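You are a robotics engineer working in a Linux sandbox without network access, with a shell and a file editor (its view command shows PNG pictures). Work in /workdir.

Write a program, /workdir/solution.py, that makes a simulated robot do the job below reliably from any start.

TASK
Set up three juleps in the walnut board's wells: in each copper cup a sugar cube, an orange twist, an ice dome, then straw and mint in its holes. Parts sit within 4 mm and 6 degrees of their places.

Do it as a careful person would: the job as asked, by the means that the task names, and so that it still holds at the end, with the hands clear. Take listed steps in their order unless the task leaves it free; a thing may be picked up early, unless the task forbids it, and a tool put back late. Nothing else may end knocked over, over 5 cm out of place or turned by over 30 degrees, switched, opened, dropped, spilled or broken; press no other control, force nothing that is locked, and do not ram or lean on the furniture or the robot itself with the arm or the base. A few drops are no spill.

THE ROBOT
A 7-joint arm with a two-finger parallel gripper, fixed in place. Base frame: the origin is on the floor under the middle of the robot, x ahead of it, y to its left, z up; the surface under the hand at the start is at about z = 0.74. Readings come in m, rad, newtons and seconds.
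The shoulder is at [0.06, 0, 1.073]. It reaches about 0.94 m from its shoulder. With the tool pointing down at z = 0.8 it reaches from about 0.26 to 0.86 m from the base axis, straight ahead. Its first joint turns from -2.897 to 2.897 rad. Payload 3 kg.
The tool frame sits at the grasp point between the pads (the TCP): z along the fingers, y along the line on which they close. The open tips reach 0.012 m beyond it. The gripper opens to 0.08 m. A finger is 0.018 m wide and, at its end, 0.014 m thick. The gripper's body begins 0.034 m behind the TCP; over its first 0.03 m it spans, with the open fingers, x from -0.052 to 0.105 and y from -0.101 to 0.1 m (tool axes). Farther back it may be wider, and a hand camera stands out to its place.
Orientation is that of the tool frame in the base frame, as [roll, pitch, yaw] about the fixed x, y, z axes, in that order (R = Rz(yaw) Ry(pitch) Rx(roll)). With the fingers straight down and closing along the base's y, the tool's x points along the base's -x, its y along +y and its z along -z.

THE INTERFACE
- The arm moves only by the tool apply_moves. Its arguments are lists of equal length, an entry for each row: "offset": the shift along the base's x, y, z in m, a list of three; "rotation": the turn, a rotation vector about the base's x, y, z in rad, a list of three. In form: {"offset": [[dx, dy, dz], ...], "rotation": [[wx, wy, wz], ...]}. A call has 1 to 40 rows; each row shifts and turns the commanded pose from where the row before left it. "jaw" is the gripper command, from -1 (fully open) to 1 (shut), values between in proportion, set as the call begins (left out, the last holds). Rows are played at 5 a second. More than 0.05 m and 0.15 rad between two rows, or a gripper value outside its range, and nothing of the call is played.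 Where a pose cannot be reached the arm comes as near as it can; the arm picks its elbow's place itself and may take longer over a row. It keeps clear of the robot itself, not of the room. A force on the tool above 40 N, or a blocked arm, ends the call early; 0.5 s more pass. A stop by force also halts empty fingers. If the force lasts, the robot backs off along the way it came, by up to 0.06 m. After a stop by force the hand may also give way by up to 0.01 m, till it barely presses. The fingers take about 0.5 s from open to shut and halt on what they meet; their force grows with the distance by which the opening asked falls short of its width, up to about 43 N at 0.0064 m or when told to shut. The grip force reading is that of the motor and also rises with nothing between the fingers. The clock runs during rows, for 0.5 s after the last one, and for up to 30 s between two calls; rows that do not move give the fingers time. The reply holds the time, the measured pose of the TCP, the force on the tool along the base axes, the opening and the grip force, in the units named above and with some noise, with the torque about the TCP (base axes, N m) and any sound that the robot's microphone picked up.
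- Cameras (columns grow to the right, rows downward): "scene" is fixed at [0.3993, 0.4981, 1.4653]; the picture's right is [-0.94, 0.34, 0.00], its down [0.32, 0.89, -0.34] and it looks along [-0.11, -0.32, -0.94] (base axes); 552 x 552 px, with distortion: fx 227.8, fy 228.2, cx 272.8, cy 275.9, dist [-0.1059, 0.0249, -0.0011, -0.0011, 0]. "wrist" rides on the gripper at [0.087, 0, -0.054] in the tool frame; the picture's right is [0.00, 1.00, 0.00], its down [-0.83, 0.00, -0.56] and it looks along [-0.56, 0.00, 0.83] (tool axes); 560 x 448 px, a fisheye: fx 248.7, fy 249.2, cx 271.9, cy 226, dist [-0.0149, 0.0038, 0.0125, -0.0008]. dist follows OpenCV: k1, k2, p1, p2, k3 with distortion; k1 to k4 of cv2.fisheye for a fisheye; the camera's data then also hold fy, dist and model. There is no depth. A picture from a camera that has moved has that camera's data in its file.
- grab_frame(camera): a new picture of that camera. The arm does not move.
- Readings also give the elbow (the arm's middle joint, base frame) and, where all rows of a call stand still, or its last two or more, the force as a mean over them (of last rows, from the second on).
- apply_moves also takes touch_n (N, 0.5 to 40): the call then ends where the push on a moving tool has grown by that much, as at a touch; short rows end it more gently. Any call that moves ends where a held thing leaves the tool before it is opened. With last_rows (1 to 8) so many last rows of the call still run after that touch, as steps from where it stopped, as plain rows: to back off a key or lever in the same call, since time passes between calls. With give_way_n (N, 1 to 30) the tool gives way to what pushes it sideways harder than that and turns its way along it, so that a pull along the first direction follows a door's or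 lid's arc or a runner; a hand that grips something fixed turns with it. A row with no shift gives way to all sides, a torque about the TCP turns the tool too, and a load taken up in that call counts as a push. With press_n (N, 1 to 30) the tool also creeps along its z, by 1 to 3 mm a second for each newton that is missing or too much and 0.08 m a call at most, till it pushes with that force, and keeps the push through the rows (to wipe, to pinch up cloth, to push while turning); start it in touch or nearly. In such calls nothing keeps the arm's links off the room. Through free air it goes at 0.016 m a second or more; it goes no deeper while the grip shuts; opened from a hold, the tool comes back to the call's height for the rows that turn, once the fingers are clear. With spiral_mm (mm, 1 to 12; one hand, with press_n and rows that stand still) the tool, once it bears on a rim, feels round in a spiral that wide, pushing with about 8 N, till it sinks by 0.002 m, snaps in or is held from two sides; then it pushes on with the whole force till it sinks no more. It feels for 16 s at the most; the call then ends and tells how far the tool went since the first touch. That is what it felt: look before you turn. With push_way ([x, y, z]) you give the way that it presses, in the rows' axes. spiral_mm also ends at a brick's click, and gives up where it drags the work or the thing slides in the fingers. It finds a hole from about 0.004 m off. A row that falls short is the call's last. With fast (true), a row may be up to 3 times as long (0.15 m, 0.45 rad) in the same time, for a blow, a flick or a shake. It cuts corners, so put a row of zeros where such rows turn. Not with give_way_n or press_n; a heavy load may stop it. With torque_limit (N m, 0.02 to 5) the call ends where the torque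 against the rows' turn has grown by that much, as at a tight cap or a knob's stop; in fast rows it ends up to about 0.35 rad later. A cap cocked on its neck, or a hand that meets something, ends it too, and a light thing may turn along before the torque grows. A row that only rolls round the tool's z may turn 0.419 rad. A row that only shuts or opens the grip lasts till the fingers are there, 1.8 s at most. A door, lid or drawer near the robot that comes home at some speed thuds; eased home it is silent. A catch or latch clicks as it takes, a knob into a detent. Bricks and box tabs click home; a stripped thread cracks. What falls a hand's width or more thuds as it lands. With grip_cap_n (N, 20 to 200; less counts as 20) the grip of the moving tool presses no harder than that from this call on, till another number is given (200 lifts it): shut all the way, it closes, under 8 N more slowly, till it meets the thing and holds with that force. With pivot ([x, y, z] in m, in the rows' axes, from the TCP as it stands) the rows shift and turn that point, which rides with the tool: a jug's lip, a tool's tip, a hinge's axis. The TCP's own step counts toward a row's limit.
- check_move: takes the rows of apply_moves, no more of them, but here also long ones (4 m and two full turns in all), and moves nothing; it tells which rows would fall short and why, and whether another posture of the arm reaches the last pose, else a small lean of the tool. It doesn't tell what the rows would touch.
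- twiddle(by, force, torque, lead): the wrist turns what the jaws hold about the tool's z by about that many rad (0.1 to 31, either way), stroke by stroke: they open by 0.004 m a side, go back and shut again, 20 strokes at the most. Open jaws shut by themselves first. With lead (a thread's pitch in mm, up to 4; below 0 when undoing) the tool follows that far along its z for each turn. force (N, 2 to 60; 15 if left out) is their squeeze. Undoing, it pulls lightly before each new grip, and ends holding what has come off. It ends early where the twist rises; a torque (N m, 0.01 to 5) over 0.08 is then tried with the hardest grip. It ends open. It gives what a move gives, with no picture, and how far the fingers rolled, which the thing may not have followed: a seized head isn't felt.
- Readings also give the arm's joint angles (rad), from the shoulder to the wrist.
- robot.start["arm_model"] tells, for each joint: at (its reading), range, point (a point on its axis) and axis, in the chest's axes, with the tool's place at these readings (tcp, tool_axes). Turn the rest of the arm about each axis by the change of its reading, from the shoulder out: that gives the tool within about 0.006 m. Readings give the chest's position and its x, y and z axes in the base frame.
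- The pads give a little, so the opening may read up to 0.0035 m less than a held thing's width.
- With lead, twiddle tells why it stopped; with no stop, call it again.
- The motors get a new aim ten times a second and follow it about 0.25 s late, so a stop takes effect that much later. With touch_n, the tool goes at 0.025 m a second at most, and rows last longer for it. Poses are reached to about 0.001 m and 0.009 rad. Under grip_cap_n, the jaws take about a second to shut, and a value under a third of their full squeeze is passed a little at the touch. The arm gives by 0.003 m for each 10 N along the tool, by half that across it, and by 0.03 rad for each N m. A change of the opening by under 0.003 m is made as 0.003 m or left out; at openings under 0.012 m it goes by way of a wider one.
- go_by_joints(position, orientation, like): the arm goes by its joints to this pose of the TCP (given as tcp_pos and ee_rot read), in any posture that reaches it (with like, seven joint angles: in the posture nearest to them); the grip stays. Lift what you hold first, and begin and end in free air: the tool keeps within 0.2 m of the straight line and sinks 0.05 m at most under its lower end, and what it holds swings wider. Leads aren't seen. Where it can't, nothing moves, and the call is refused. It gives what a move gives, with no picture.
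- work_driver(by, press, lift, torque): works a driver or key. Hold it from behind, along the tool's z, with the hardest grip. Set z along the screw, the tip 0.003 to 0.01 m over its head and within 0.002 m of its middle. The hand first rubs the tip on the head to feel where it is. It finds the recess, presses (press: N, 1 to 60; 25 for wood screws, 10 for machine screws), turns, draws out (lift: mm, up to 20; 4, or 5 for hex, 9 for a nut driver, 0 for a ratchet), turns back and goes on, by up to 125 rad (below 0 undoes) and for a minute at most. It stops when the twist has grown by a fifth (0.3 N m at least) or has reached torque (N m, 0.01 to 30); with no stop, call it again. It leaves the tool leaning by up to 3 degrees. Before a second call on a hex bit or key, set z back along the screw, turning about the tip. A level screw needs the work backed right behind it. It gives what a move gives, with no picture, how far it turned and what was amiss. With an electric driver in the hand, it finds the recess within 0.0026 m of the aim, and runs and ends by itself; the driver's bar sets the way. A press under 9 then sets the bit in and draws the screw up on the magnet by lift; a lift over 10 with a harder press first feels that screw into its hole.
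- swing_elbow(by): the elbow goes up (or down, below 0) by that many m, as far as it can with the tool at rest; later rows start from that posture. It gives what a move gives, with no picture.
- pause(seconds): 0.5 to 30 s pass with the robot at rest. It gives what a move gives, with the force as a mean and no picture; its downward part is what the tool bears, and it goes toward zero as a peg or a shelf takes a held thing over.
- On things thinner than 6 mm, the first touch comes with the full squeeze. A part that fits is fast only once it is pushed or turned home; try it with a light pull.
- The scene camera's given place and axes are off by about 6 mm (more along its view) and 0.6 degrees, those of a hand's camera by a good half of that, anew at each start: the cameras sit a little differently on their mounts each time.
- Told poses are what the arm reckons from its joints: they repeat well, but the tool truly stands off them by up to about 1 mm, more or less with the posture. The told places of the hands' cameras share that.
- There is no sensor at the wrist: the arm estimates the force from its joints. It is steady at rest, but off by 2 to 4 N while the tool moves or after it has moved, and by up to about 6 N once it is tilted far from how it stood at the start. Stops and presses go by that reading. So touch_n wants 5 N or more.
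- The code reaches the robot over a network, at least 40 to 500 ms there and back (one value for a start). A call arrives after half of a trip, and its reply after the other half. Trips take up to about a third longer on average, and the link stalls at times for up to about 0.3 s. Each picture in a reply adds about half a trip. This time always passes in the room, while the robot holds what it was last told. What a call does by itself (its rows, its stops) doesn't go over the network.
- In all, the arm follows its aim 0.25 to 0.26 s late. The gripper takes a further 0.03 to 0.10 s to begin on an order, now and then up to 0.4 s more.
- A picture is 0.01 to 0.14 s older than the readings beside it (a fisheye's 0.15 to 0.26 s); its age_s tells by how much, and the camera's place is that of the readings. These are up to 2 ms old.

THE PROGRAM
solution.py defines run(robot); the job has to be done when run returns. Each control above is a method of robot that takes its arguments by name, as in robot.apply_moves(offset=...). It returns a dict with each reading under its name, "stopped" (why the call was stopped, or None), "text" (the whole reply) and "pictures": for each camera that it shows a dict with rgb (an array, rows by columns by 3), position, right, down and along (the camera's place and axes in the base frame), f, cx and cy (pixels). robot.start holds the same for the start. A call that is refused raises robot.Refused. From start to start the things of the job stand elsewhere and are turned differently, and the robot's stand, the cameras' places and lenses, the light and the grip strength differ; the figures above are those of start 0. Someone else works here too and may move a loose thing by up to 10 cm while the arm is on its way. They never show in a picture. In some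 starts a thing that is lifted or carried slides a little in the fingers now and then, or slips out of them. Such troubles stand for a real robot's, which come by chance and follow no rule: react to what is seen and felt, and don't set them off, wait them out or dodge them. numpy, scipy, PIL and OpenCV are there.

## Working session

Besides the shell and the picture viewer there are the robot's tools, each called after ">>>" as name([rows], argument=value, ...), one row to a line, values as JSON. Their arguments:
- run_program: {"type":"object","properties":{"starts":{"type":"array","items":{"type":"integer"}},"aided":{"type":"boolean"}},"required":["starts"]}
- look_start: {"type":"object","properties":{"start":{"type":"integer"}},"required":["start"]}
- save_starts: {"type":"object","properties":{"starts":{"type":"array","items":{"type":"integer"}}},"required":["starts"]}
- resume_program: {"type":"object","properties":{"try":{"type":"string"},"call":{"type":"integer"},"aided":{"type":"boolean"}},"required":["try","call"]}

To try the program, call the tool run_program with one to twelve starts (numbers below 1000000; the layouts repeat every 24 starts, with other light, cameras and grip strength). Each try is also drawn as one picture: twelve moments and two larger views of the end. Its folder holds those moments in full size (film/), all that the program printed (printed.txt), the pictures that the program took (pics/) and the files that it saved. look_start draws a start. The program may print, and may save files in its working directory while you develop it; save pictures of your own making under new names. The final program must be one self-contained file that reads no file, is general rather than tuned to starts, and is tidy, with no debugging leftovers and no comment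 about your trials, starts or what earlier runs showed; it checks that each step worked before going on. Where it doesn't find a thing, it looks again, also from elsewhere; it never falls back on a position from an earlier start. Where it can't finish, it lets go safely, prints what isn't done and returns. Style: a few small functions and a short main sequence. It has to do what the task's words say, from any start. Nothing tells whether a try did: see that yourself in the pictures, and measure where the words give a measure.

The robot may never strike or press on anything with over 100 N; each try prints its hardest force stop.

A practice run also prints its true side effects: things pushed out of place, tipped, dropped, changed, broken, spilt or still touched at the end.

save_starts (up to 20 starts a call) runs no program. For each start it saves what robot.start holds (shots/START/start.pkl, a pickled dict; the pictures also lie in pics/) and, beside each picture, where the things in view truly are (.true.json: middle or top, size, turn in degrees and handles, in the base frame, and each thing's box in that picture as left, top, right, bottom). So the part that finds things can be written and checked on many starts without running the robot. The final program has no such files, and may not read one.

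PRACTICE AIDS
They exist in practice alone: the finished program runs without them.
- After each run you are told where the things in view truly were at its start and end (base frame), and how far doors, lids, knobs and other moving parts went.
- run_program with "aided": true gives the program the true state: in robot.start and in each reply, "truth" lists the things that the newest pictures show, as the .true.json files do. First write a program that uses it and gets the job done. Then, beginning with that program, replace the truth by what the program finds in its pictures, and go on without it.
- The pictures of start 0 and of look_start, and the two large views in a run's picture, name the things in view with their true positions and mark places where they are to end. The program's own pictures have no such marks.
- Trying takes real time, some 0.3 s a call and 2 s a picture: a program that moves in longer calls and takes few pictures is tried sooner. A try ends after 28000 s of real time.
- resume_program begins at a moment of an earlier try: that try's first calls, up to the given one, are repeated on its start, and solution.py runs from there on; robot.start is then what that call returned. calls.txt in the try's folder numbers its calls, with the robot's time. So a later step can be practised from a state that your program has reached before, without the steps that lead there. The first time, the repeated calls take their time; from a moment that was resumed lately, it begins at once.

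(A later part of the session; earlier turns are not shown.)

```bash
cd /workdir && cat src/e_find.py src/f_stick.py
```

```text
# ------------------------------------------------------------------ finding things by their edges

def steepest(profiles, span):
    """Where each profile rises most steeply, and by how much per metre."""
    slope = ndimage.gaussian_filter1d(profiles, 1.5, order=1, mode="nearest") / (span[1] - span[0])
    rows, best = np.arange(len(slope)), np.clip(slope.argmax(1), 1, len(span) - 2)
    before, top, after = slope[rows, best - 1], slope[rows, best], slope[rows, best + 1]
    shift = np.clip(0.5 * (before - after) / np.minimum(before - 2 * top + after, -1e-9), -1, 1)
    return span[best] + shift * (span[1] - span[0]), top


def fit_outline(pictures, outline, guess, slack, reaches=(0.005, 0.0025), shows=None, shade=lambda p: p.gray):
    """Fits an outline's figures to dark-to-bright edges; tells the share of the outline that was met.

    outline(figures) gives level edges as points, each with the direction to its brighter side.
    """
    figures = guess = np.array(guess, float)
    slack = np.array(slack)
    for reach in reaches:
        points, normals = outline(figures)
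        span, marks = np.linspace(-reach, reach, 21), []
        for picture in pictures:
            pixels, weight = picture.view_of(points[:, None] + span[:, None] * normals[:, None])
            offset, rise = steepest(picture.at(shade(picture), pixels), span)
            weight = weight.min(1) * (shows(picture, points, normals) if shows else 1.0)
            marks += [np.c_[np.arange(len(points)), np.tile(picture.place, (len(points), 1)),
                            points + offset[:, None] * normals, weight, rise][weight > 0]]
        marks = np.vstack(marks)
        if len(marks) < 12:
            return guess, 0.0
        index, lens, spot, clear = marks[:, 0].astype(int), marks[:, 1:4], marks[:, 4:7], ramp(marks[:, 8], 4, 20)
        weight = marks[:, 7] / marks[:, 7].max()

        def gaps(figures):
            points, normals = (part[index] for part in outline(figures))
            met = lens + (spot - lens) * ((points[:, 2] - lens[:, 2]) / (spot[:, 2] - lens[:, 2]))[:, None]
            return ((met - points) * normals).sum(1) / 0.0005

        def misfit(figures):
            gap = gaps(figures)
            return np.r_[np.sqrt(weight * clear) * gap / (1 + gap ** 2) ** 0.35, (figures - guess) / slack]

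        figures = least_squares(misfit, figures, x_scale=slack, max_nfev=30).x
    return figures, np.average(clear * (np.abs(gaps(figures)) < 2), weights=weight)


def rectangle(half_length, half_width, step):
    """Points round a rectangle, short of its corners, with their outward directions."""
    points, normals = [], []
    for side in (-1, 1):
        for t in np.linspace(-0.75, 0.75, max(int(1.5 * half_length / step), 5)):
            points.append([t * half_length, side * half_width, 0.0])
            normals.append([0.0, side, 0.0])
        for t in np.linspace(-0.75, 0.75, max(int(1.5 * half_width / step), 5)):
            points.append([side * half_length, t * half_width, 0.0])
            normals.append([side, 0.0, 0.0])
    return np.array(points), np.array(normals)


def far_side(picture, points, normals):
    """Tells which edges of a top face stand free against what lies behind them."""
    return ((points - picture.place) * normals).sum(1) > 0.0


def fit_board(pictures, middle, yaw):
    points, normals = rectangle(*BOARD_SIZE[:2], 0.004)
    sides, ways = len(points), circle(36)
    points = np.vstack([points] + [ways * WELL_RADIUS + [k * WELL_PITCH, 0, 0] for k in (-1, 0, 1)])
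    normals = np.vstack([normals, ways, ways, ways])
    well = np.arange(len(points)) >= sides

    def outline(f):
        grown = points + normals * np.where(well, f[4], f[3])[:, None]
        return grown @ turn(f[2] * UP).T + [f[0], f[1], COUNTER + BOARD_SIZE[2]], normals @ turn(f[2] * UP).T

    f, share = fit_outline(pictures, outline, [*middle[:2], yaw, 0, 0], [0.01, 0.01, 0.1, 1e-4, 1e-4],
                           (0.008, 0.004, 0.0025), lambda *edge: far_side(*edge) | well)
    return Part(BOARD, at_height(f, COUNTER), f[2], quality=share)


def find_boards(pictures, middle, reach):
    grid, (length, width, height) = Grid(middle, reach + BOARD_SIZE[0], 0.003), BOARD_SIZE
    walnut = blend(pictures, [ramp(p.red, 0.07, 0.15) * ramp(p.light, -0.15, -0.35) * ramp(p.blue, -0.42, -0.28)
                              for p in pictures], grid.points(COUNTER + height))
    score, middle, yaw = grid.best(
        lambda yaw: 3 * grid.box(walnut, yaw, length, width) - 2 * grid.box(walnut, yaw, length + 0.01, width + 0.01),
        np.radians(np.arange(0, 180, 2)), COUNTER)
    return sure([fit_board(pictures, middle, yaw)] if score > 0.6 else [], 0.35)


def sure(parts, least):
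    """The parts that were seen well enough, the best first, each once."""
    kept = []
    for part in sorted(parts, key=lambda part: -part.quality):
        if part.quality >= least and all(np.linalg.norm(part.middle - other.middle) > 0.008 for other in kept):
            kept.append(part)
    return kept


def fit_cup(pictures, rim):
    ways = circle(48)
    f, share = fit_outline(pictures, lambda f: (f[:3] + ways * f[3], ways), [*rim, CUP_MOUTH],
                           [0.01, 0.01, 0.002, 0.0003])
    return Part(CUP, f[:3] - CUP_HEIGHT * UP, quality=share)


def find_cups(pictures, middle, reach, floor=COUNTER):
    grid = Grid(middle, reach + 0.035, 0.002)
    inside = blend(pictures, [ramp(p.light, -0.7, -1.4) * ramp(p.red - p.blue, 0.0, 0.2) for p in pictures],
                   grid.points(floor + CUP_HEIGHT))
    score = grid.ring(inside, 0.019, 0.026) - grid.ring(inside, 0.030, 0.035)
    return sure([fit_cup(pictures, rim) for rim in grid.peaks(score, 0.3, 0.03, floor + CUP_HEIGHT)], 0.5)


def fit_dome(pictures, middle, yaw):
    ways, side = np.tile(circle(20), (2, 1)), np.repeat([-1.0, 1.0], 20)
    slope = np.outer(0.45 * side * ways[:, 0], UP)

    def outline(f):
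        points = np.outer(side * HOLE_OFFSET, [1, 0, 0]) + (ways - slope) * f[4]
        return points @ turn(f[3] * UP).T + f[:3], ways @ turn(f[3] * UP).T

    f, share = fit_outline(pictures, outline, [*middle, yaw, HOLE_RADIUS], [0.005, 0.005, 0.002, 0.3, 0.0003],
                           (0.003, 0.002))
    return Part(DOME, f[:3] - HOLE_HEIGHT * UP, f[3], quality=share)


def find_domes(pictures, middle, reach, floor=COUNTER + FLOOR):
    grid, z = Grid(middle, reach + 0.022, 0.0012), floor + HOLE_HEIGHT
    gray, cool = cv2.split(blend(pictures, [np.dstack([p.gray, p.blue - p.red]) for p in pictures], grid.points(z)))
    around = grid.ring(gray, 0.006, 0.009)
    score = (1 - grid.ring(gray, 0.0, 0.0035) / (around + 0.05)) * ramp(around, 0.35, 0.6)
    holes = grid.peaks(score * ramp(grid.ring(cool, 0.006, 0.009), 0.02, 0.1), 0.15, 0.006, z)
    return sure([fit_dome(pictures, (a + b) / 2, bearing(b - a)) for i, a in enumerate(holes) for b in holes[:i]
                 if abs(apart(a, b) - 2 * HOLE_OFFSET) < 0.004], 0.7)


def fit_cube(pictures, top, shade=lambda p: p.gray):
    grid, half = Grid(top, 0.02, 0.0005), CUBE_SIDE / 2
    gray = blend(pictures, [shade(p) for p in pictures], grid.points(top[2]))
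    _, top, yaw = grid.best(lambda yaw: grid.box(gray, yaw, half, half) - grid.box(gray, yaw, 0.01, 0.01),
                            np.radians(np.arange(0, 90, 5)), top[2])
    points, normals = rectangle(half, half, 0.001)

    def outline(f):
        return (points + normals * f[4]) @ turn(f[3] * UP).T + f[:3], -normals @ turn(f[3] * UP).T

    f, share = fit_outline(pictures, outline, [*top, yaw, 0.0], [0.003, 0.003, 0.0005, 0.2, 0.0003], (0.002, 0.0015),
                           lambda picture, points, normals: np.where(far_side(picture, points, -normals), 1.0, 0.3),
                           shade)
    return Part(CUBE, f[:3] - CUBE_SIDE * UP, f[3], quality=share)


def find_cubes(pictures, middle, reach, floor=COUNTER + FLOOR):
    grid = Grid(middle, reach + 0.017, 0.0012)
    white = blend(pictures, [np.minimum(p.gray, 1.1) * ramp(p.red - p.blue, 0.3, 0.15) for p in pictures],
                  grid.points(floor + CUBE_SIDE))
    score = grid.ring(white, 0.0, 0.006) - grid.ring(white, 0.012, 0.017)
    return sure([fit_cube(pictures, top) for top in grid.peaks(score, 0.25, 0.008, floor + CUBE_SIDE)], 0.72)


def peel(picture):
    return ramp(picture.red, 0.15, 0.4) * ramp(picture.blue, -0.15, -0.5)


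def fit_twist(pictures, top, shade=lambda p: peel(p) * np.minimum(p.gray / 0.5, 1.2)):
    grid = Grid(top, 0.022, 0.0005)
    orange = blend(pictures, [shade(p) for p in pictures], grid.points(top[2]))

    def bands(x, y):
        return (abs(y) < 0.0075) & (abs(abs(x + 0.21 * y) - 0.005) < 0.0042)

    def beside(x, y):
        return (abs(y) < 0.011) & (abs(x + 0.21 * y) < 0.013) & ~bands(x, y)

    score, top, yaw = grid.best(
        lambda yaw: grid.mean(orange, bands, 0.015, yaw) - grid.mean(orange, beside, 0.019, yaw),
        np.radians(np.arange(0, 180, 3)), top[2])
    tails = [top + side * turn(yaw * UP) @ [0.011, 0.003, 0.0] - 0.008 * UP for side in (1, -1)]
    pale = blend(pictures, [p.gray * ramp(p.blue, 0.0, -0.15) * (1 - peel(p)) for p in pictures], np.array(tails))
    yaw += np.pi * (pale[1] > pale[0])
    return Part(TWIST, top + 0.0012 * heading(yaw) - TWIST_TOP * UP, yaw, quality=score)


def find_twists(pictures, middle, reach, floor=COUNTER + FLOOR):
    grid = Grid(middle, reach + 0.018, 0.0012)
    orange = blend(pictures, [peel(p) for p in pictures], grid.points(floor + TWIST_TOP))
    score = grid.ring(orange, 0.0, 0.007) - 1.5 * grid.ring(orange, 0.014, 0.018)
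    return sure([fit_twist(pictures, top) for top in grid.peaks(score, 0.5, 0.008, floor + TWIST_TOP)], 0.45)


def fit_in_cup(kind, pictures, seat):
    """The cube or twist that lies near its seat on a cup's floor, where shade and copper dull its colours."""
    if kind is CUBE:
        return fit_cube(pictures, seat(CUBE_SIDE * UP), lambda p: 0.5 * ramp(p.red, 0.4, 0.0))
    return fit_twist(pictures, seat(TWIST_TOP * UP), lambda p: ramp(-p.blue - 0.5 * p.red, 0.1, 0.28))


# ------------------------------------------------------------------ finding straws and stalks

def leaf(picture):
    return ramp(np.minimum(-1.5 * picture.red - 0.6 * picture.blue, -0.9 * picture.blue + 0.05), 0.08, 0.32)


def soot(picture):
    return ramp(picture.light, -0.6, -1.3) * ramp(picture.red, 0.3, 0.15)


def thin(layer):
    """What is left of a layer without its broad patches."""
    return cv2.morphologyEx(layer, cv2.MORPH_TOPHAT, cv2.getStructuringElement(cv2.MORPH_ELLIPSE, (19, 19)))


def agreed_points(pictures, layers, middle, reach):
    """Points in the room on which the marked pixels of several pictures agree."""
    rng, cloud, levels = np.random.default_rng(0), [], COUNTER + np.arange(0.001, 0.14, 0.002)
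    wide = [cv2.dilate(layer, np.ones((2, 2))) for layer in layers]
    for picture, layer in zip(pictures, layers):
        smooth = cv2.GaussianBlur(layer, (0, 0), 1.5)
        crest = (smooth >= cv2.dilate(smooth, np.ones((1, 3)))) | (smooth >= cv2.dilate(smooth, np.ones((3, 1))))
        pixels = np.argwhere(crest & (layer > 0.5) & (picture.free > 0))[:, ::-1]
        if len(pixels):
            ground = picture.on_level(pixels, COUNTER + 0.03)
            pixels = pixels[np.maximum(np.abs(ground - middle)[:, :2].max(1) - reach,
                                       np.linalg.norm(ground - picture.place, axis=1) - 0.5) < 0.03]
        if len(pixels):
            pixels = rng.permutation(pixels)[:700]
            rays = picture.rays(pixels)[:, None]
            points = picture.place + rays * (levels[:, None] - picture.place[2]) / rays[..., 2:]
            others = [k for k, other in enumerate(pictures) if other is not picture]
            support = blend([pictures[k] for k in others], [wide[k] for k in others], points)
            cloud.append(points[np.arange(len(points)), support.argmax(1)][support.max(1) > 0.45])
    return np.vstack(cloud + [np.zeros((0, 3))])


def straight_runs(cloud, most=8):
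    """Stretches of a stick's length that a cloud covers well, as their middle and direction."""
    rng, runs = np.random.default_rng(0), []
    if len(cloud):
        cloud = cloud[np.unique(np.round(cloud / 0.002), axis=0, return_index=True)[1]]
    while len(cloud) > 10 and len(runs) < most:
        best = (0, None)
        for a in cloud[rng.integers(len(cloud), size=150)]:
            near = cloud[np.linalg.norm(cloud - a, axis=1) < 0.1] - a
            ways = unit(rng.permutation(near[np.linalg.norm(near, axis=1) > 0.03])[:30])
            along = ways @ near.T
            close = (near ** 2).sum(1) - along ** 2 < 0.0025 ** 2
            for k in np.argsort(-close.sum(1))[:6]:
                covered = len(np.unique(np.round(along[k, close[k]] / 0.004)))
                if covered > best[0]:
                    best = (covered, near[close[k]] + a)
        if best[0] < 9:
            break
        middle = best[1].mean(0)
        way = np.linalg.svd(best[1] - middle, full_matrices=False)[2][0]
        runs.append((middle, way))
        along = (cloud - middle) @ way
        cloud = cloud[(np.linalg.norm(cloud - middle - np.outer(along, way), axis=1) > 0.007) | (abs(along) > 0.1)]
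    return runs


def fit_line(pictures, layers, start, end, radius):
    """Fits a stretch of a stick to the stripes that it makes in the pictures; tells the share that was met."""
    share = 0.0
    for reach in (0.005, 0.003):
        way, steps = unit(end - start), np.linspace(0, 1, 24)[:, None]
        points, span, marks = start + steps * (end - start), np.arange(-40, 41) * (reach + 2 * radius) / 40, []
        stripe = np.where(np.abs(span) < radius, 1.0, -1.0)[np.abs(span) < 2 * radius]
        for picture, layer in zip(pictures, layers):
            across = unit(np.cross(way, points - picture.place))
            pixels, weight = picture.view_of(points[:, None] + span[:, None] * across[:, None])
            slant = np.linalg.norm(np.cross(way, unit(points - picture.place)), axis=1)
            match = ndimage.correlate1d(picture.at(layer, pixels), 2 * stripe / len(stripe), mode="nearest")
            match[:, np.abs(span) > reach] = -1.0
            crest = np.maximum(match - 0.7 * match.max(1, keepdims=True), 0.0) + 1e-9
            spot = points + across * (crest @ span / crest.sum(1))[:, None]
            normal = unit(np.cross(way, spot - picture.place))
            marks.append(np.c_[steps, normal, (normal * spot).sum(1), weight.min(1) * slant ** 2, match.max(1)])
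        marks = np.vstack(marks)
        step, normal, level = marks[:, :1], marks[:, 1:4], marks[:, 4]
        weight, clear = marks[:, 5] / (marks[:, 5].max() + 1e-9), ramp(marks[:, 6], 0.15, 0.45)
        rows = np.c_[(1 - step) * normal, step * normal]
        ends = prior = np.r_[start, end]
        for _ in range(8):
            gap = (rows @ ends - level) / 0.0006
            trust = weight * clear / (1 + gap ** 2)
            ends = prior + np.linalg.solve((rows.T * trust) @ rows + 0.01 * np.eye(6), (rows.T * trust) @ (level - rows @ prior))
        start, end = ends[:3], ends[3:]
        share = (weight * clear * (np.abs(gap) < 2)).sum() / (weight.sum() + 1e-9)
    return start, end, share


def line_end(pictures, layers, guess, way, reach):
    """Where a stripe that runs along way stops, near the guess, and how sharply."""
    span = np.arange(-reach, reach, 0.0004)
    profile = blend(pictures, layers, guess + np.outer(span, way))
    drop = -ndimage.gaussian_filter1d(profile, 5.0, order=1, mode="nearest")
    return guess + span[drop.argmax()] * way, drop.max() * 12.5


def fit_mint(pictures, middle, way):
    """The stalk whose stem runs through middle."""
    layers, span = [leaf(p) for p in pictures], np.arange(-0.11, 0.11, 0.002)
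    line = middle + np.outer(span, way)
    green = [ramp(-1.5 * p.red - 0.6 * p.blue, 0.12, 0.3) for p in pictures]
    bulk = ndimage.gaussian_filter1d(blend(pictures, green, line[:, None] + ring_round(way, 0.007)).mean(1), 2.5)
    core, options = blend(pictures, layers, line), []
    for side in (1, -1):
        behind = side * (span[:, None] - span)
        stem = (behind > 0.015) & (behind < CROWN)
        score = np.minimum(bulk, 0.6) + 0.2 * bulk + (stem * (core - bulk)).sum(1) / 47
        options.append((score.max(), side, score.argmax()))
    _, side, at = max(options)
    low, high, share = fit_line(pictures, layers, line[at] - 0.1 * side * way, line[at] - 0.022 * side * way, STEM_RADIUS)
    way = unit(high - low)
    foot, sharp = line_end(pictures, layers, low - 0.011 * way, -way, 0.008)
    if sharp < 0.3:
        foot = low + (0.1 - CROWN) * way
    return Part(MINT, foot, bearing(way), way, quality=share * (bulk[at] > 0.3))


def find_mint(pictures, middle, reach):
    cloud = agreed_points(pictures, [thin(leaf(p)) for p in pictures], middle, reach + 0.06)
    return sure([fit_mint(pictures, *run) for run in straight_runs(cloud)], 0.42)


def fit_straw(pictures, middle, way):
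    """The straw that runs through middle, measured from its upper end."""
    layers, way = [soot(p) for p in pictures], way * np.sign(way[2] + 1e-9)
    low, high, _ = fit_line(pictures, layers, middle - 0.025 * way, middle + 0.025 * way, STRAW_RADIUS)
    way = unit(high - low)
    line = (low + high) / 2 + np.outer(np.arange(-0.02, 0.11, 0.002), way)
    stripe = blend(pictures, layers, line) - blend(pictures, layers, line[:, None] + ring_round(way, 0.009)).mean(1)
    top = line[np.argmax(np.cumsum(stripe - 0.25))]
    low, high, share = fit_line(pictures, layers, top - 0.08 * way, top - 0.008 * way, STRAW_RADIUS)
    way = unit(high - low)
    top, _ = line_end(pictures, layers, high + 0.008 * way, way, 0.012)
    foot = top - STICK * way
    if way[2] > 0.95 and abs(foot[2] - COUNTER - 0.012) < 0.014:
        return Part(STRAW, foot + (COUNTER + 0.006 - foot[2]) * way, way=way, quality=share)
    return Part(STRAW, foot, way=way, quality=0.0)


def find_straws(pictures, middle, reach):
    cloud = agreed_points(pictures, [thin(soot(p)) for p in pictures], middle, reach)
    return sure([fit_straw(pictures, *run) for run in straight_runs(cloud)], 0.6)


def stain(kind, picture):
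    return leaf(picture) if kind is MINT else soot(picture)


def fit_planted(kind, pictures, seat):
    """The straw or stalk that stands in a dome's hole."""
    layers = [stain(kind, picture) for picture in pictures]
    rises = np.linspace(0.006, 0.034 if kind is MINT else 0.062, 8)[:, None]
    trials = np.stack(np.meshgrid(*[np.linspace(-1, 1, count) for count in (7, 7, 1, 13, 13, 1)]), -1).reshape(-1, 1, 6)
    lines = seat + HOLE_DEPTH * UP + trials[..., :3] * [0.0045, 0.0045, 0] + rises * (UP + trials[..., 3:] * [0.16, 0.16, 0])
    line = lines[blend(pictures, [cv2.GaussianBlur(layer, (0, 0), 2) for layer in layers], lines).mean(1).argmax()]
    low, high, share = fit_line(pictures, layers, line[0], line[-1], kind.outline[0][1])
    way = unit(high - low)
    return Part(kind, low + way * (seat[2] - low[2]) / way[2], way=way, quality=share)


def fit_held(picture, kind, pose):
    """The straw or stalk that hangs from the fingers about at this pose, measured by its free end."""
    layers, radius = [stain(kind, picture)], kind.outline[0][1]
    length = pose.inverse()(picture.tool.p)[2]
    low, high, share = fit_line([picture], layers, pose(0.008 * UP), pose((length - 0.03) * UP), radius)
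    way = unit(high - low)
    end, sharp = line_end([picture], layers, low - 0.008 * way, -way, 0.025)
    lens = picture.place + radius * unit(np.cross(way, np.cross(end - picture.place, way)))
    top, ray = high + 0.03 * way - lens, unit(end - picture.place)
    foot = lens + ray * (ray @ top + np.sqrt(max((ray @ top) ** 2 - top @ top + length ** 2, 0.0)))
    stick = Part(kind, foot, quality=share * (sharp > 0.3))
    stick.pose = Pose(foot, turn(swing(pose.R[:, 2], lens + top - foot)) @ pose.R)
    return stick


FINDERS = {BOARD.name: find_boards, CUP.name: find_cups, CUBE.name: find_cubes, TWIST.name: find_twists,
           DOME.name: find_domes, STRAW.name: find_straws, MINT.name: find_mint}


def find(kind, pictures, middle, reach, **where):
    """The things of a kind that the pictures show within reach of a place, the best seen first."""
    return [part for part in FINDERS[kind.name](pictures, middle, reach, **where) if apart(part.middle, middle) < reach]
```

```bash
cd /workdir && cat src/g_room.py src/h_plan.py src/i_hand.py
```

```text
# ------------------------------------------------------------------ what stands on the counter

class Pair:
    """The heights that two pictures, taken side by side from one level, show by stereo."""
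    CELL, LEVEL, RANGE = 0.0013, COUNTER - 0.012, 128

    def __init__(self, a, b):
        self.lens, base = a.place, apart(a.place, b.place)
        self.along = heading(bearing(b.place - a.place))
        self.across = np.cross(UP, self.along)
        x, y = np.meshgrid(np.arange(-0.3 - self.RANGE * self.CELL, 0.4, self.CELL), np.arange(-0.36, 0.36, self.CELL))
        plane = at_height(a.place, self.LEVEL) + x[..., None] * self.along + y[..., None] * self.across
        self.corner = plane[0, 0]
        spots = [picture.pixels(plane) for picture in (a, b)]
        left, right = (np.uint8(np.clip(110 * np.sqrt(p.at(p.rgb, at) / 50), 0, 255)) for p, at in zip((a, b), spots))
        matcher = cv2.StereoSGBM_create(0, self.RANGE, 5, P1=300, P2=2400, disp12MaxDiff=1, uniquenessRatio=10,
                                        speckleWindowSize=60, speckleRange=2, mode=cv2.STEREO_SGBM_MODE_SGBM_3WAY)
        shift = matcher.compute(left, right) / 16.0
        free = [cv2.erode(p.at(p.free, at), np.ones((7, 7))) > 0 for p, at in zip((a, b), spots)]
        rows, columns = np.indices(shift.shape)
        known = (shift > 0) & free[0] & free[1][rows, np.clip(columns - shift.astype(int), 0, columns)]
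        rise = shift * self.CELL / (base + shift * self.CELL)
        points = plane + (self.lens - plane) * rise[..., None]
        self.height = np.where(known, points[..., 2], np.nan).astype(np.float32)
        raised = points[..., 2] > COUNTER + 0.012
        self.points = np.vstack([points[::2, ::2][(known & raised)[::2, ::2]],
                                 points[::12, ::12][(known & ~raised)[::12, ::12]]])

    def gap(self, points):
        """How far below the points the surface is seen, along the lines of sight; nan where unknown."""
        spot = self.lens + (points - self.lens) * ((self.LEVEL - self.lens[2]) / (points[:, 2:] - self.lens[2]))
        cells = np.round([(spot - self.corner) @ self.across / self.CELL, (spot - self.corner) @ self.along / self.CELL])
        return points[:, 2] - ndimage.map_coordinates(self.height, cells, order=0, cval=np.nan)


def surfaces(pictures):
    """Points on the counter and on what stands there, where the stereo pairs of a row of pictures agree."""
    pairs = [Pair(a, b) for a, b in zip(pictures, pictures[1:])
             if 0.03 < apart(a.place, b.place) < 0.12 and abs(a.place[2] - b.place[2]) < 0.004]
    points = np.vstack([pair.points for pair in pairs])
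    points = points[np.unique(np.round(points / 0.003) @ [1e6, 1e3, 1], return_index=True)[1]]
    agree = through = 0
    for pair in pairs:
        gap = pair.gap(points)
        agree, through = agree + (np.abs(gap) < 0.005), through + (gap > 0.012)
    return points[(agree >= 3) & (agree > 0.8 * through)]


def with_cards(points, middle, far):
    """Carries the leaning cards at the back on up to their tops, which lie too near the camera for stereo."""
    cards = points[((points - middle) @ far > 0.15) & (points[:, 2] > COUNTER + 0.045)][::3]
    slope = UP + np.tan(np.radians(30)) * far
    return np.vstack([points] + [(cards + rise * slope)[cards[:, 2] + rise < 1.01] for rise in np.arange(0, 0.22, 0.01)])


def hand_skin(width):
    """Points on the fingers, the gripper's body, the camera and the wrist, in the tool frame."""
    boxes = [([-0.021, -0.102, -0.044], [0.021, 0.102, -0.034], 0.005),
             ([-0.032, -0.104, -0.1], [0.032, 0.104, -0.042], 0.006),
             ([-0.052, -0.021, -0.085], [0.11, 0.021, -0.041], 0.006)]
    for side in (-1, 1):
        for back, front, thick in ((0.002, FINGERTIP, 0.015), (-0.01, 0.002, 0.02), (-0.034, -0.01, 0.026)):
            boxes.append(([-PAD[0], side * width / 2, back], [PAD[0], side * (width / 2 + thick), front], 0.004))
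    wrist = [radius * circle(40) - back * UP for back, radius in zip(np.arange(0.1, 0.3, 0.01), [0.047] * 5 + [0.062] * 15)]
    return np.vstack([box_skin(*box) for box in boxes] + wrist)


class Relief:
    """The height of everything on the counter, to keep the hand and its load clear of it."""
    MARGINS = (0.0, 0.003, 0.006, 0.010, 0.016)
    FINES = (12.0, 3.0, 1.2, 0.5, 0.2)

    def __init__(self, points, parts, middle):
        self.grid = Grid(middle, 0.8, 0.002)
        low = points[:, 2] < COUNTER + 0.018
        self.counter = cv2.morphologyEx(self.drawn(points), cv2.MORPH_CLOSE, self.disc(0.02)) > 0
        own = cv2.dilate(self.drawn(np.vstack([part.pose(skin(part.kind)) for part in parts])), self.disc(0.011))
        dish = self.drawn(np.array([part.pose(0.02 * UP) for part in parts if part.kind in (CUBE, TWIST)]).reshape(-1, 3))
        dish = cv2.dilate(dish, self.disc(0.045))
        self.taken = (dish > 0) | (own > COUNTER + 0.06)
        own = np.maximum(own + 0.008, dish)
        self.fixed = cv2.dilate(self.drawn(points[~low & (points[:, 2] > own[self.cells(points)])]), np.ones((2, 2)))
        self.stand(parts)

    def disc(self, radius):
        size = 2 * int(np.ceil(radius / self.grid.cell)) + 1
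        return cv2.getStructuringElement(cv2.MORPH_ELLIPSE, (size, size))

    def cells(self, points):
        cells = np.clip(np.round(self.grid.cells(points)).astype(int), 0, self.grid.size - 1)
        return cells[..., 1], cells[..., 0]

    def drawn(self, points):
        image = np.zeros((self.grid.size, self.grid.size), np.float32)
        np.maximum.at(image, self.cells(points), points[:, 2].astype(np.float32))
        return image

    def stand(self, parts):
        """Takes these parts as standing among the fixed things."""
        heights = np.maximum(self.fixed, self.drawn(np.vstack([part.pose(skin(part.kind)) for part in parts])))
        self.ceilings = [cv2.dilate(heights, self.disc(margin)) + margin for margin in self.MARGINS]
        return self

    def fine(self, points):
        """A cost that grows as the points come near to anything, or to what stands above them."""
        if points[:, 2].min() < COUNTER + 0.001:
            return np.inf
        cells = self.cells(points)
        depths = [(ceiling[cells] - points[:, 2]).max() for ceiling in self.ceilings]
        return sum(fine * (0.3 + 0.7 * ramp(depth, 0, 0.015)) for fine, depth in zip(self.FINES, depths) if depth > 0)

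    def open_spots(self):
        """Places on the bare counter, those with the most room round them first."""
        def room(blocked):
            return cv2.distanceTransform(np.uint8(~blocked), cv2.DIST_L2, 5) * self.grid.cell

        level = np.minimum(room(~self.counter), room(self.taken | (self.ceilings[0] > 0)))
        return self.grid.peaks(np.minimum(level, 0.09) + 0.2 * np.minimum(room(self.ceilings[0] > COUNTER + 0.04), 0.2)
                               + 0.01 * level, 0.06, 0.02, COUNTER, most=60)

    def headroom(self, points):
        """How far the points have to be raised to pass over everything."""
        return (np.maximum(self.ceilings[-1][self.cells(points)], COUNTER + 0.03) - points[:, 2]).max()


# ------------------------------------------------------------------ choosing a grip

def tips(pose):
    """The corners of the fingertips, seen along the line on which they close."""
    return pose([[-PAD[0], 0, FINGERTIP], [PAD[0], 0, FINGERTIP]])


def grasp_on(kind, tilt, yaw):
    """The tool's pose in a part's frame. A stalk's leaves are taken near the fingertips, which then clear the counter."""
    return Pose(kind.grip * UP, facing(yaw, tilt)).backed(0.004 if kind is MINT else 0.0)


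def crown_grasps(stalk):
    """Tool poses that take a lying stalk by its leaves from any side, with the fingers beside its stem."""
    crown, poses = stalk.pose(CROWN * UP), []
    for yaw in ALL_ROUND:
        across, along = -stalk.way @ heading(yaw), abs(stalk.way @ heading(yaw + np.pi / 2)) + 1e-6
        aside = max(0.0, PAD[0] + 0.002 + (STEM_RADIUS - np.hypot(0.010 * along, 0.016 * across) * abs(across)) / along)
        for tilt in (0.0, 0.25, -0.25, 0.5, -0.5):
            pose = Pose(crown - np.sign(across) * aside * heading(yaw), facing(yaw, tilt))
            poses.append(pose.shifted(UP * (crown[2] - 0.011 - tips(pose)[:, 2].min())))
    return poses


def parting(kind):
    """The opening that lets go of a part."""
    return kind.opening if kind in (CUP, DOME, MINT) else kind.width + 0.005


def release_pose(kind, seat, grasp):
    """The tool's pose for letting go of a part over its seat, the fingertips just clear of the cup or the straw."""
    pose = seat @ grasp
    if kind in (CUP, STRAW):
        return pose
    top = seat.p[2] + (STICK + 0.003 if kind is MINT else CUP_HEIGHT - kind.seat[2] + 0.0015)
    return pose.shifted(UP * (top - tips(pose)[:, 2].min()))


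def sight_line(grasp):
    """Points between the camera and the foot of a held stick, in the tool frame."""
    return np.linspace(LENS, grasp.inverse()(0.03 * UP), 40)[:-4]


class Planner:
    """Weighs tool poses by the room round the hand and by the arm's reach."""
    LIMIT = 9.0

    def __init__(self, joints, relief):
        self.joints, self.relief = joints, relief

    def cost(self, pose, hand):
        lean = np.arccos(np.clip(-pose.R[2, 2], -1, 1))
        if lean > 1.55:
            return np.inf
        return max(self.relief.fine(pose(hand)), self.relief.fine(pose.backed(0.04)(hand))) + 0.3 * lean ** 2

    def reaches(self, pose):
        inward = -0.02 * heading(self.joints.azimuth(pose.p))
        return all(self.joints.solve(near) is not None
                   for near in (pose, pose.backed(0.04), pose.shifted(0.05 * UP), pose.shifted(0.12 * UP + inward)))

    def costs(self, poses, hand, within=4.0):
        """The cost of each pose; those out of reach, and those much worse than the best, count as impossible."""
        costs, best = np.array([self.cost(pose, hand) for pose in poses]), np.inf
        for k in np.argsort(costs):
            if costs[k] < min(self.LIMIT, best + within) and self.reaches(poses[k]):
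                best = min(best, costs[k])
            else:
                costs[k] = np.inf
        return costs

    def best(self, poses, opening):
        """The least cost among the poses, and the pose that has it."""
        costs = self.costs(poses, hand_skin(opening), 0.0)
        return costs.min(), poses[costs.argmin()]

    def grasp(self, part, seat, at_pick, at_seat):
        """The cost of the best way to take a part to its seat, the grasp, and the seat's turn that goes with it,
        given what else stands about at either end."""
        kind, best = part.kind, (np.inf, None, 0.0)
        yaws = np.array(kind.sides)
        spin = np.abs(wrap(yaws[:, None] - yaws))
        alike = np.abs(wrap(spin, 2 * np.pi / kind.turns)) < 1e-6
        turning = np.where(alike, 0.0 if kind.turns == ROUND else 2.0 * (spin > 0.1), np.inf)
        grasps = [[grasp_on(kind, tilt, yaw) for yaw in yaws] for tilt in kind.tilts]
        self.relief.stand(at_pick)
        picks = [self.costs([part.pose @ grasp for grasp in row], hand_skin(kind.opening)) + 0.1 * rank
                 for rank, row in enumerate(grasps)]
        self.relief.stand(at_seat)
        for row, pick in zip(grasps, picks):
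            if pick.min() < best[0]:
                hand = np.vstack([hand_skin(parting(kind))] + [sight_line(row[0])] * (kind is MINT))
                total = pick[:, None] + turning + self.costs([release_pose(kind, seat, g) for g in row], hand)
                i, j = np.unravel_index(total.argmin(), total.shape)
                if total[i, j] < best[0]:
                    best = total[i, j], row[i], yaws[j] - yaws[i]
        return best


# ------------------------------------------------------------------ moving, looking and gripping

class Trouble(Exception):
    """Something that keeps a step from going as planned."""


class Hand(Arm):
    """The arm with its camera and its load. It keeps clear of what its relief holds."""

    def __init__(self, robot):
        super().__init__(robot)
        self.mount, self.white, self.relief = np.zeros(6), None, None
        self.load = self.held = None
        self.sights, self.dice = [], np.random.default_rng(0)

    def shape(self):
        """Points on the hand and its load, in the tool frame."""
        load = [self.held(skin(self.load.kind, 0.004))] if self.load else []
        return np.vstack([hand_skin(self.width)] + load)

    def headroom(self, pose, shape):
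        return self.relief.headroom(pose(shape)) if self.relief else 0.0

    def holds(self, kind):
        """A straw is held too lightly for the grip force to tell; the camera checks on that."""
        return abs(self.width - kind.width) < 0.004 and (self.squeeze > 3 or kind is STRAW)

    def go(self, *poses, **options):
        arrived = self.move(*poses, **options)
        if self.load and not self.holds(self.load.kind):
            raise Trouble(f"a {self.load.kind.name} slipped from the fingers")
        if not arrived:
            raise Trouble("the arm was stopped on its way")

    def within_reach(self, pose):
        """The pose, drawn towards the middle of the arm's range as far as it has to be."""
        way = heading(self.joints.azimuth(pose.p)) * np.sign(0.55 - apart(pose.p, self.joints.shoulder))
        nearer = (pose.shifted(pull * way) for pull in np.arange(0, 0.3, 0.015))
        return next((near for near in nearer if self.joints.solve(near) is not None), pose)

    def travel(self, goal):
        """Goes to a pose, over whatever stands in the way."""
        shape, path = self.shape(), [self.aim] + self.steps(self.aim, goal, 0.015)
        rises = [self.headroom(pose, shape) for pose in path]
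        if max(rises) <= 0.001:
            return self.go(goal)
        level = max(pose.p[2] + max(rise, 0.0) for pose, rise in zip(path, rises))
        first, last = (self.within_reach(Pose(at_height(end.p, level), end.R)) for end in (self.aim, goal))
        self.go(first, first, last, last, goal)

    def frame(self):
        self.go(self.aim, self.aim)
        data = self.robot.grab_frame(camera="wrist")["pictures"]["wrist"]
        self.sights.append((self.pose.R, told_axes(data)))
        return data, self.pose, self.width

    def snap(self):
        """A picture, with the tool's pose as the camera's data tell it, which is finer than the arm's reading."""
        data, pose, width = self.frame()
        tool = Pose(pose.p, told_axes(data).T @ tool_from_camera(self.sights)[0])
        return Picture(data, tool, width, self.mount, self.white)

    def level(self, axes):
        """Rocks the wrist until it comes to rest along these axes, more exactly than it can be told to."""
        goal = Pose(self.aim.p, tool_from_camera(self.sights)[1] @ axes)
        for slack in np.linspace(0.0006, 0.0012, 300):
            if (np.linalg.norm(self.pose.R[:, 2] - goal.R[:, 2]) < slack + 0.0004
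                    and np.linalg.norm(self.snap().tool.R[:, 2] - axes[:, 2]) < slack):
                return
            self.go(Pose(goal.p, turn(self.dice.uniform(-0.04, 0.04, 3)) @ goal.R), goal)

    def settle(self, goal, slack=0.0004):
        """Nudges the load until its foot stands over the goal's, making up for the play in the joints."""
        for allowed in np.linspace(slack, 2 * slack, 16):
            miss = goal.p - (self.pose @ self.held).p
            if np.hypot(*miss[:2]) < allowed:
                return
            self.go(self.aim.shifted(np.clip(0.8 * miss, -0.002, 0.002) * [1, 1, 0]))

    def viewpoint(self, lens, yaw, tilt):
        """The pose that takes the camera to a place, or as near as the arm and the things on the counter let it."""
        azimuth, shape = self.joints.azimuth(lens), self.shape()
        yaw = azimuth + np.clip(0.8 + wrap(yaw - azimuth - 0.8), -1.85, 3.45)
        way = heading(azimuth) * np.sign(0.55 - apart(lens, self.joints.shoulder))
        for pull, lean in product(np.arange(0, 0.3, 0.02), (0.0, 0.15, 0.3)):
            R = turn(lean * np.cross(UP, way)) @ facing(yaw, tilt)
            pose = Pose(lens + pull * way - R @ LENS, R)
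            pose = pose.shifted(UP * max(self.headroom(pose, shape), 0.0))
            if self.joints.solve(pose) is not None:
                return pose
        return self.aim

    def look(self, lens, yaw, tilt=0.0):
        self.travel(self.viewpoint(lens, yaw, tilt))
        return self.snap()

    def look_round(self, spot, yaw, height=0.16, spread=0.3):
        """Three pictures of a spot from above, facing along yaw unless another way gets nearer."""
        best = (np.inf, [])
        for aside in (0.0, 0.5 * np.pi, -0.5 * np.pi, np.pi):
            lenses = spot + height * (UP + spread * np.array([[-1.1, 1, 0], [-1.1, -1, 0], [0.4, 0, 0]])
                                      @ turn((yaw + aside) * UP).T)
            poses = [self.viewpoint(lens, yaw + aside, -0.15) for lens in lenses]
            miss = sum(2 * apart(pose(LENS), lens) + 0.5 * (pose(LENS) - lens)[2] for pose, lens in zip(poses, lenses))
            best = min(best, (miss + 0.01 * abs(aside), poses), key=lambda option: option[0])
            if best[0] < 0.03:
                break
        pictures = []
        for pose in best[1]:
            self.travel(pose)
            pictures.append(self.snap())
        return pictures

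    def pinch_lightly(self, kind):
        """The jaws stop only roughly where asked, so they close to a straw's own width until they happen to bite."""
        for spare in np.linspace(0.0004, 0.0, 25):
            self.open(kind.pinch + spare)
            self.go(self.aim, self.aim, self.aim)
            if self.squeeze > 1.5:
                return True
            self.open(kind.opening - 0.003)
        return False

    def grip(self, part, grasp):
        """Closes on a part and works out how it sits between the pads."""
        if part.kind is STRAW:
            caught = self.pinch_lightly(STRAW)
        else:
            self.open(part.kind.pinch)
            self.go(self.aim)
            caught = self.holds(part.kind)
        if not caught:
            raise Trouble(f"the fingers missed a {part.kind.name}")
        off = self.snap().tool.inverse() @ part.pose @ grasp
        self.load = part
        self.held = Pose(off.p * [1, 0, 1], turn(turn_vector(off.R) * [0, 1, 0])) @ grasp.inverse()

    def release(self):
        """Lets go, and draws the fingers back."""
        part, self.load = self.load, None
        part.pose = self.pose @ self.held
        self.open(parting(part.kind))
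        self.go(self.aim, self.aim.backed(0.04), stride=0.015)
```

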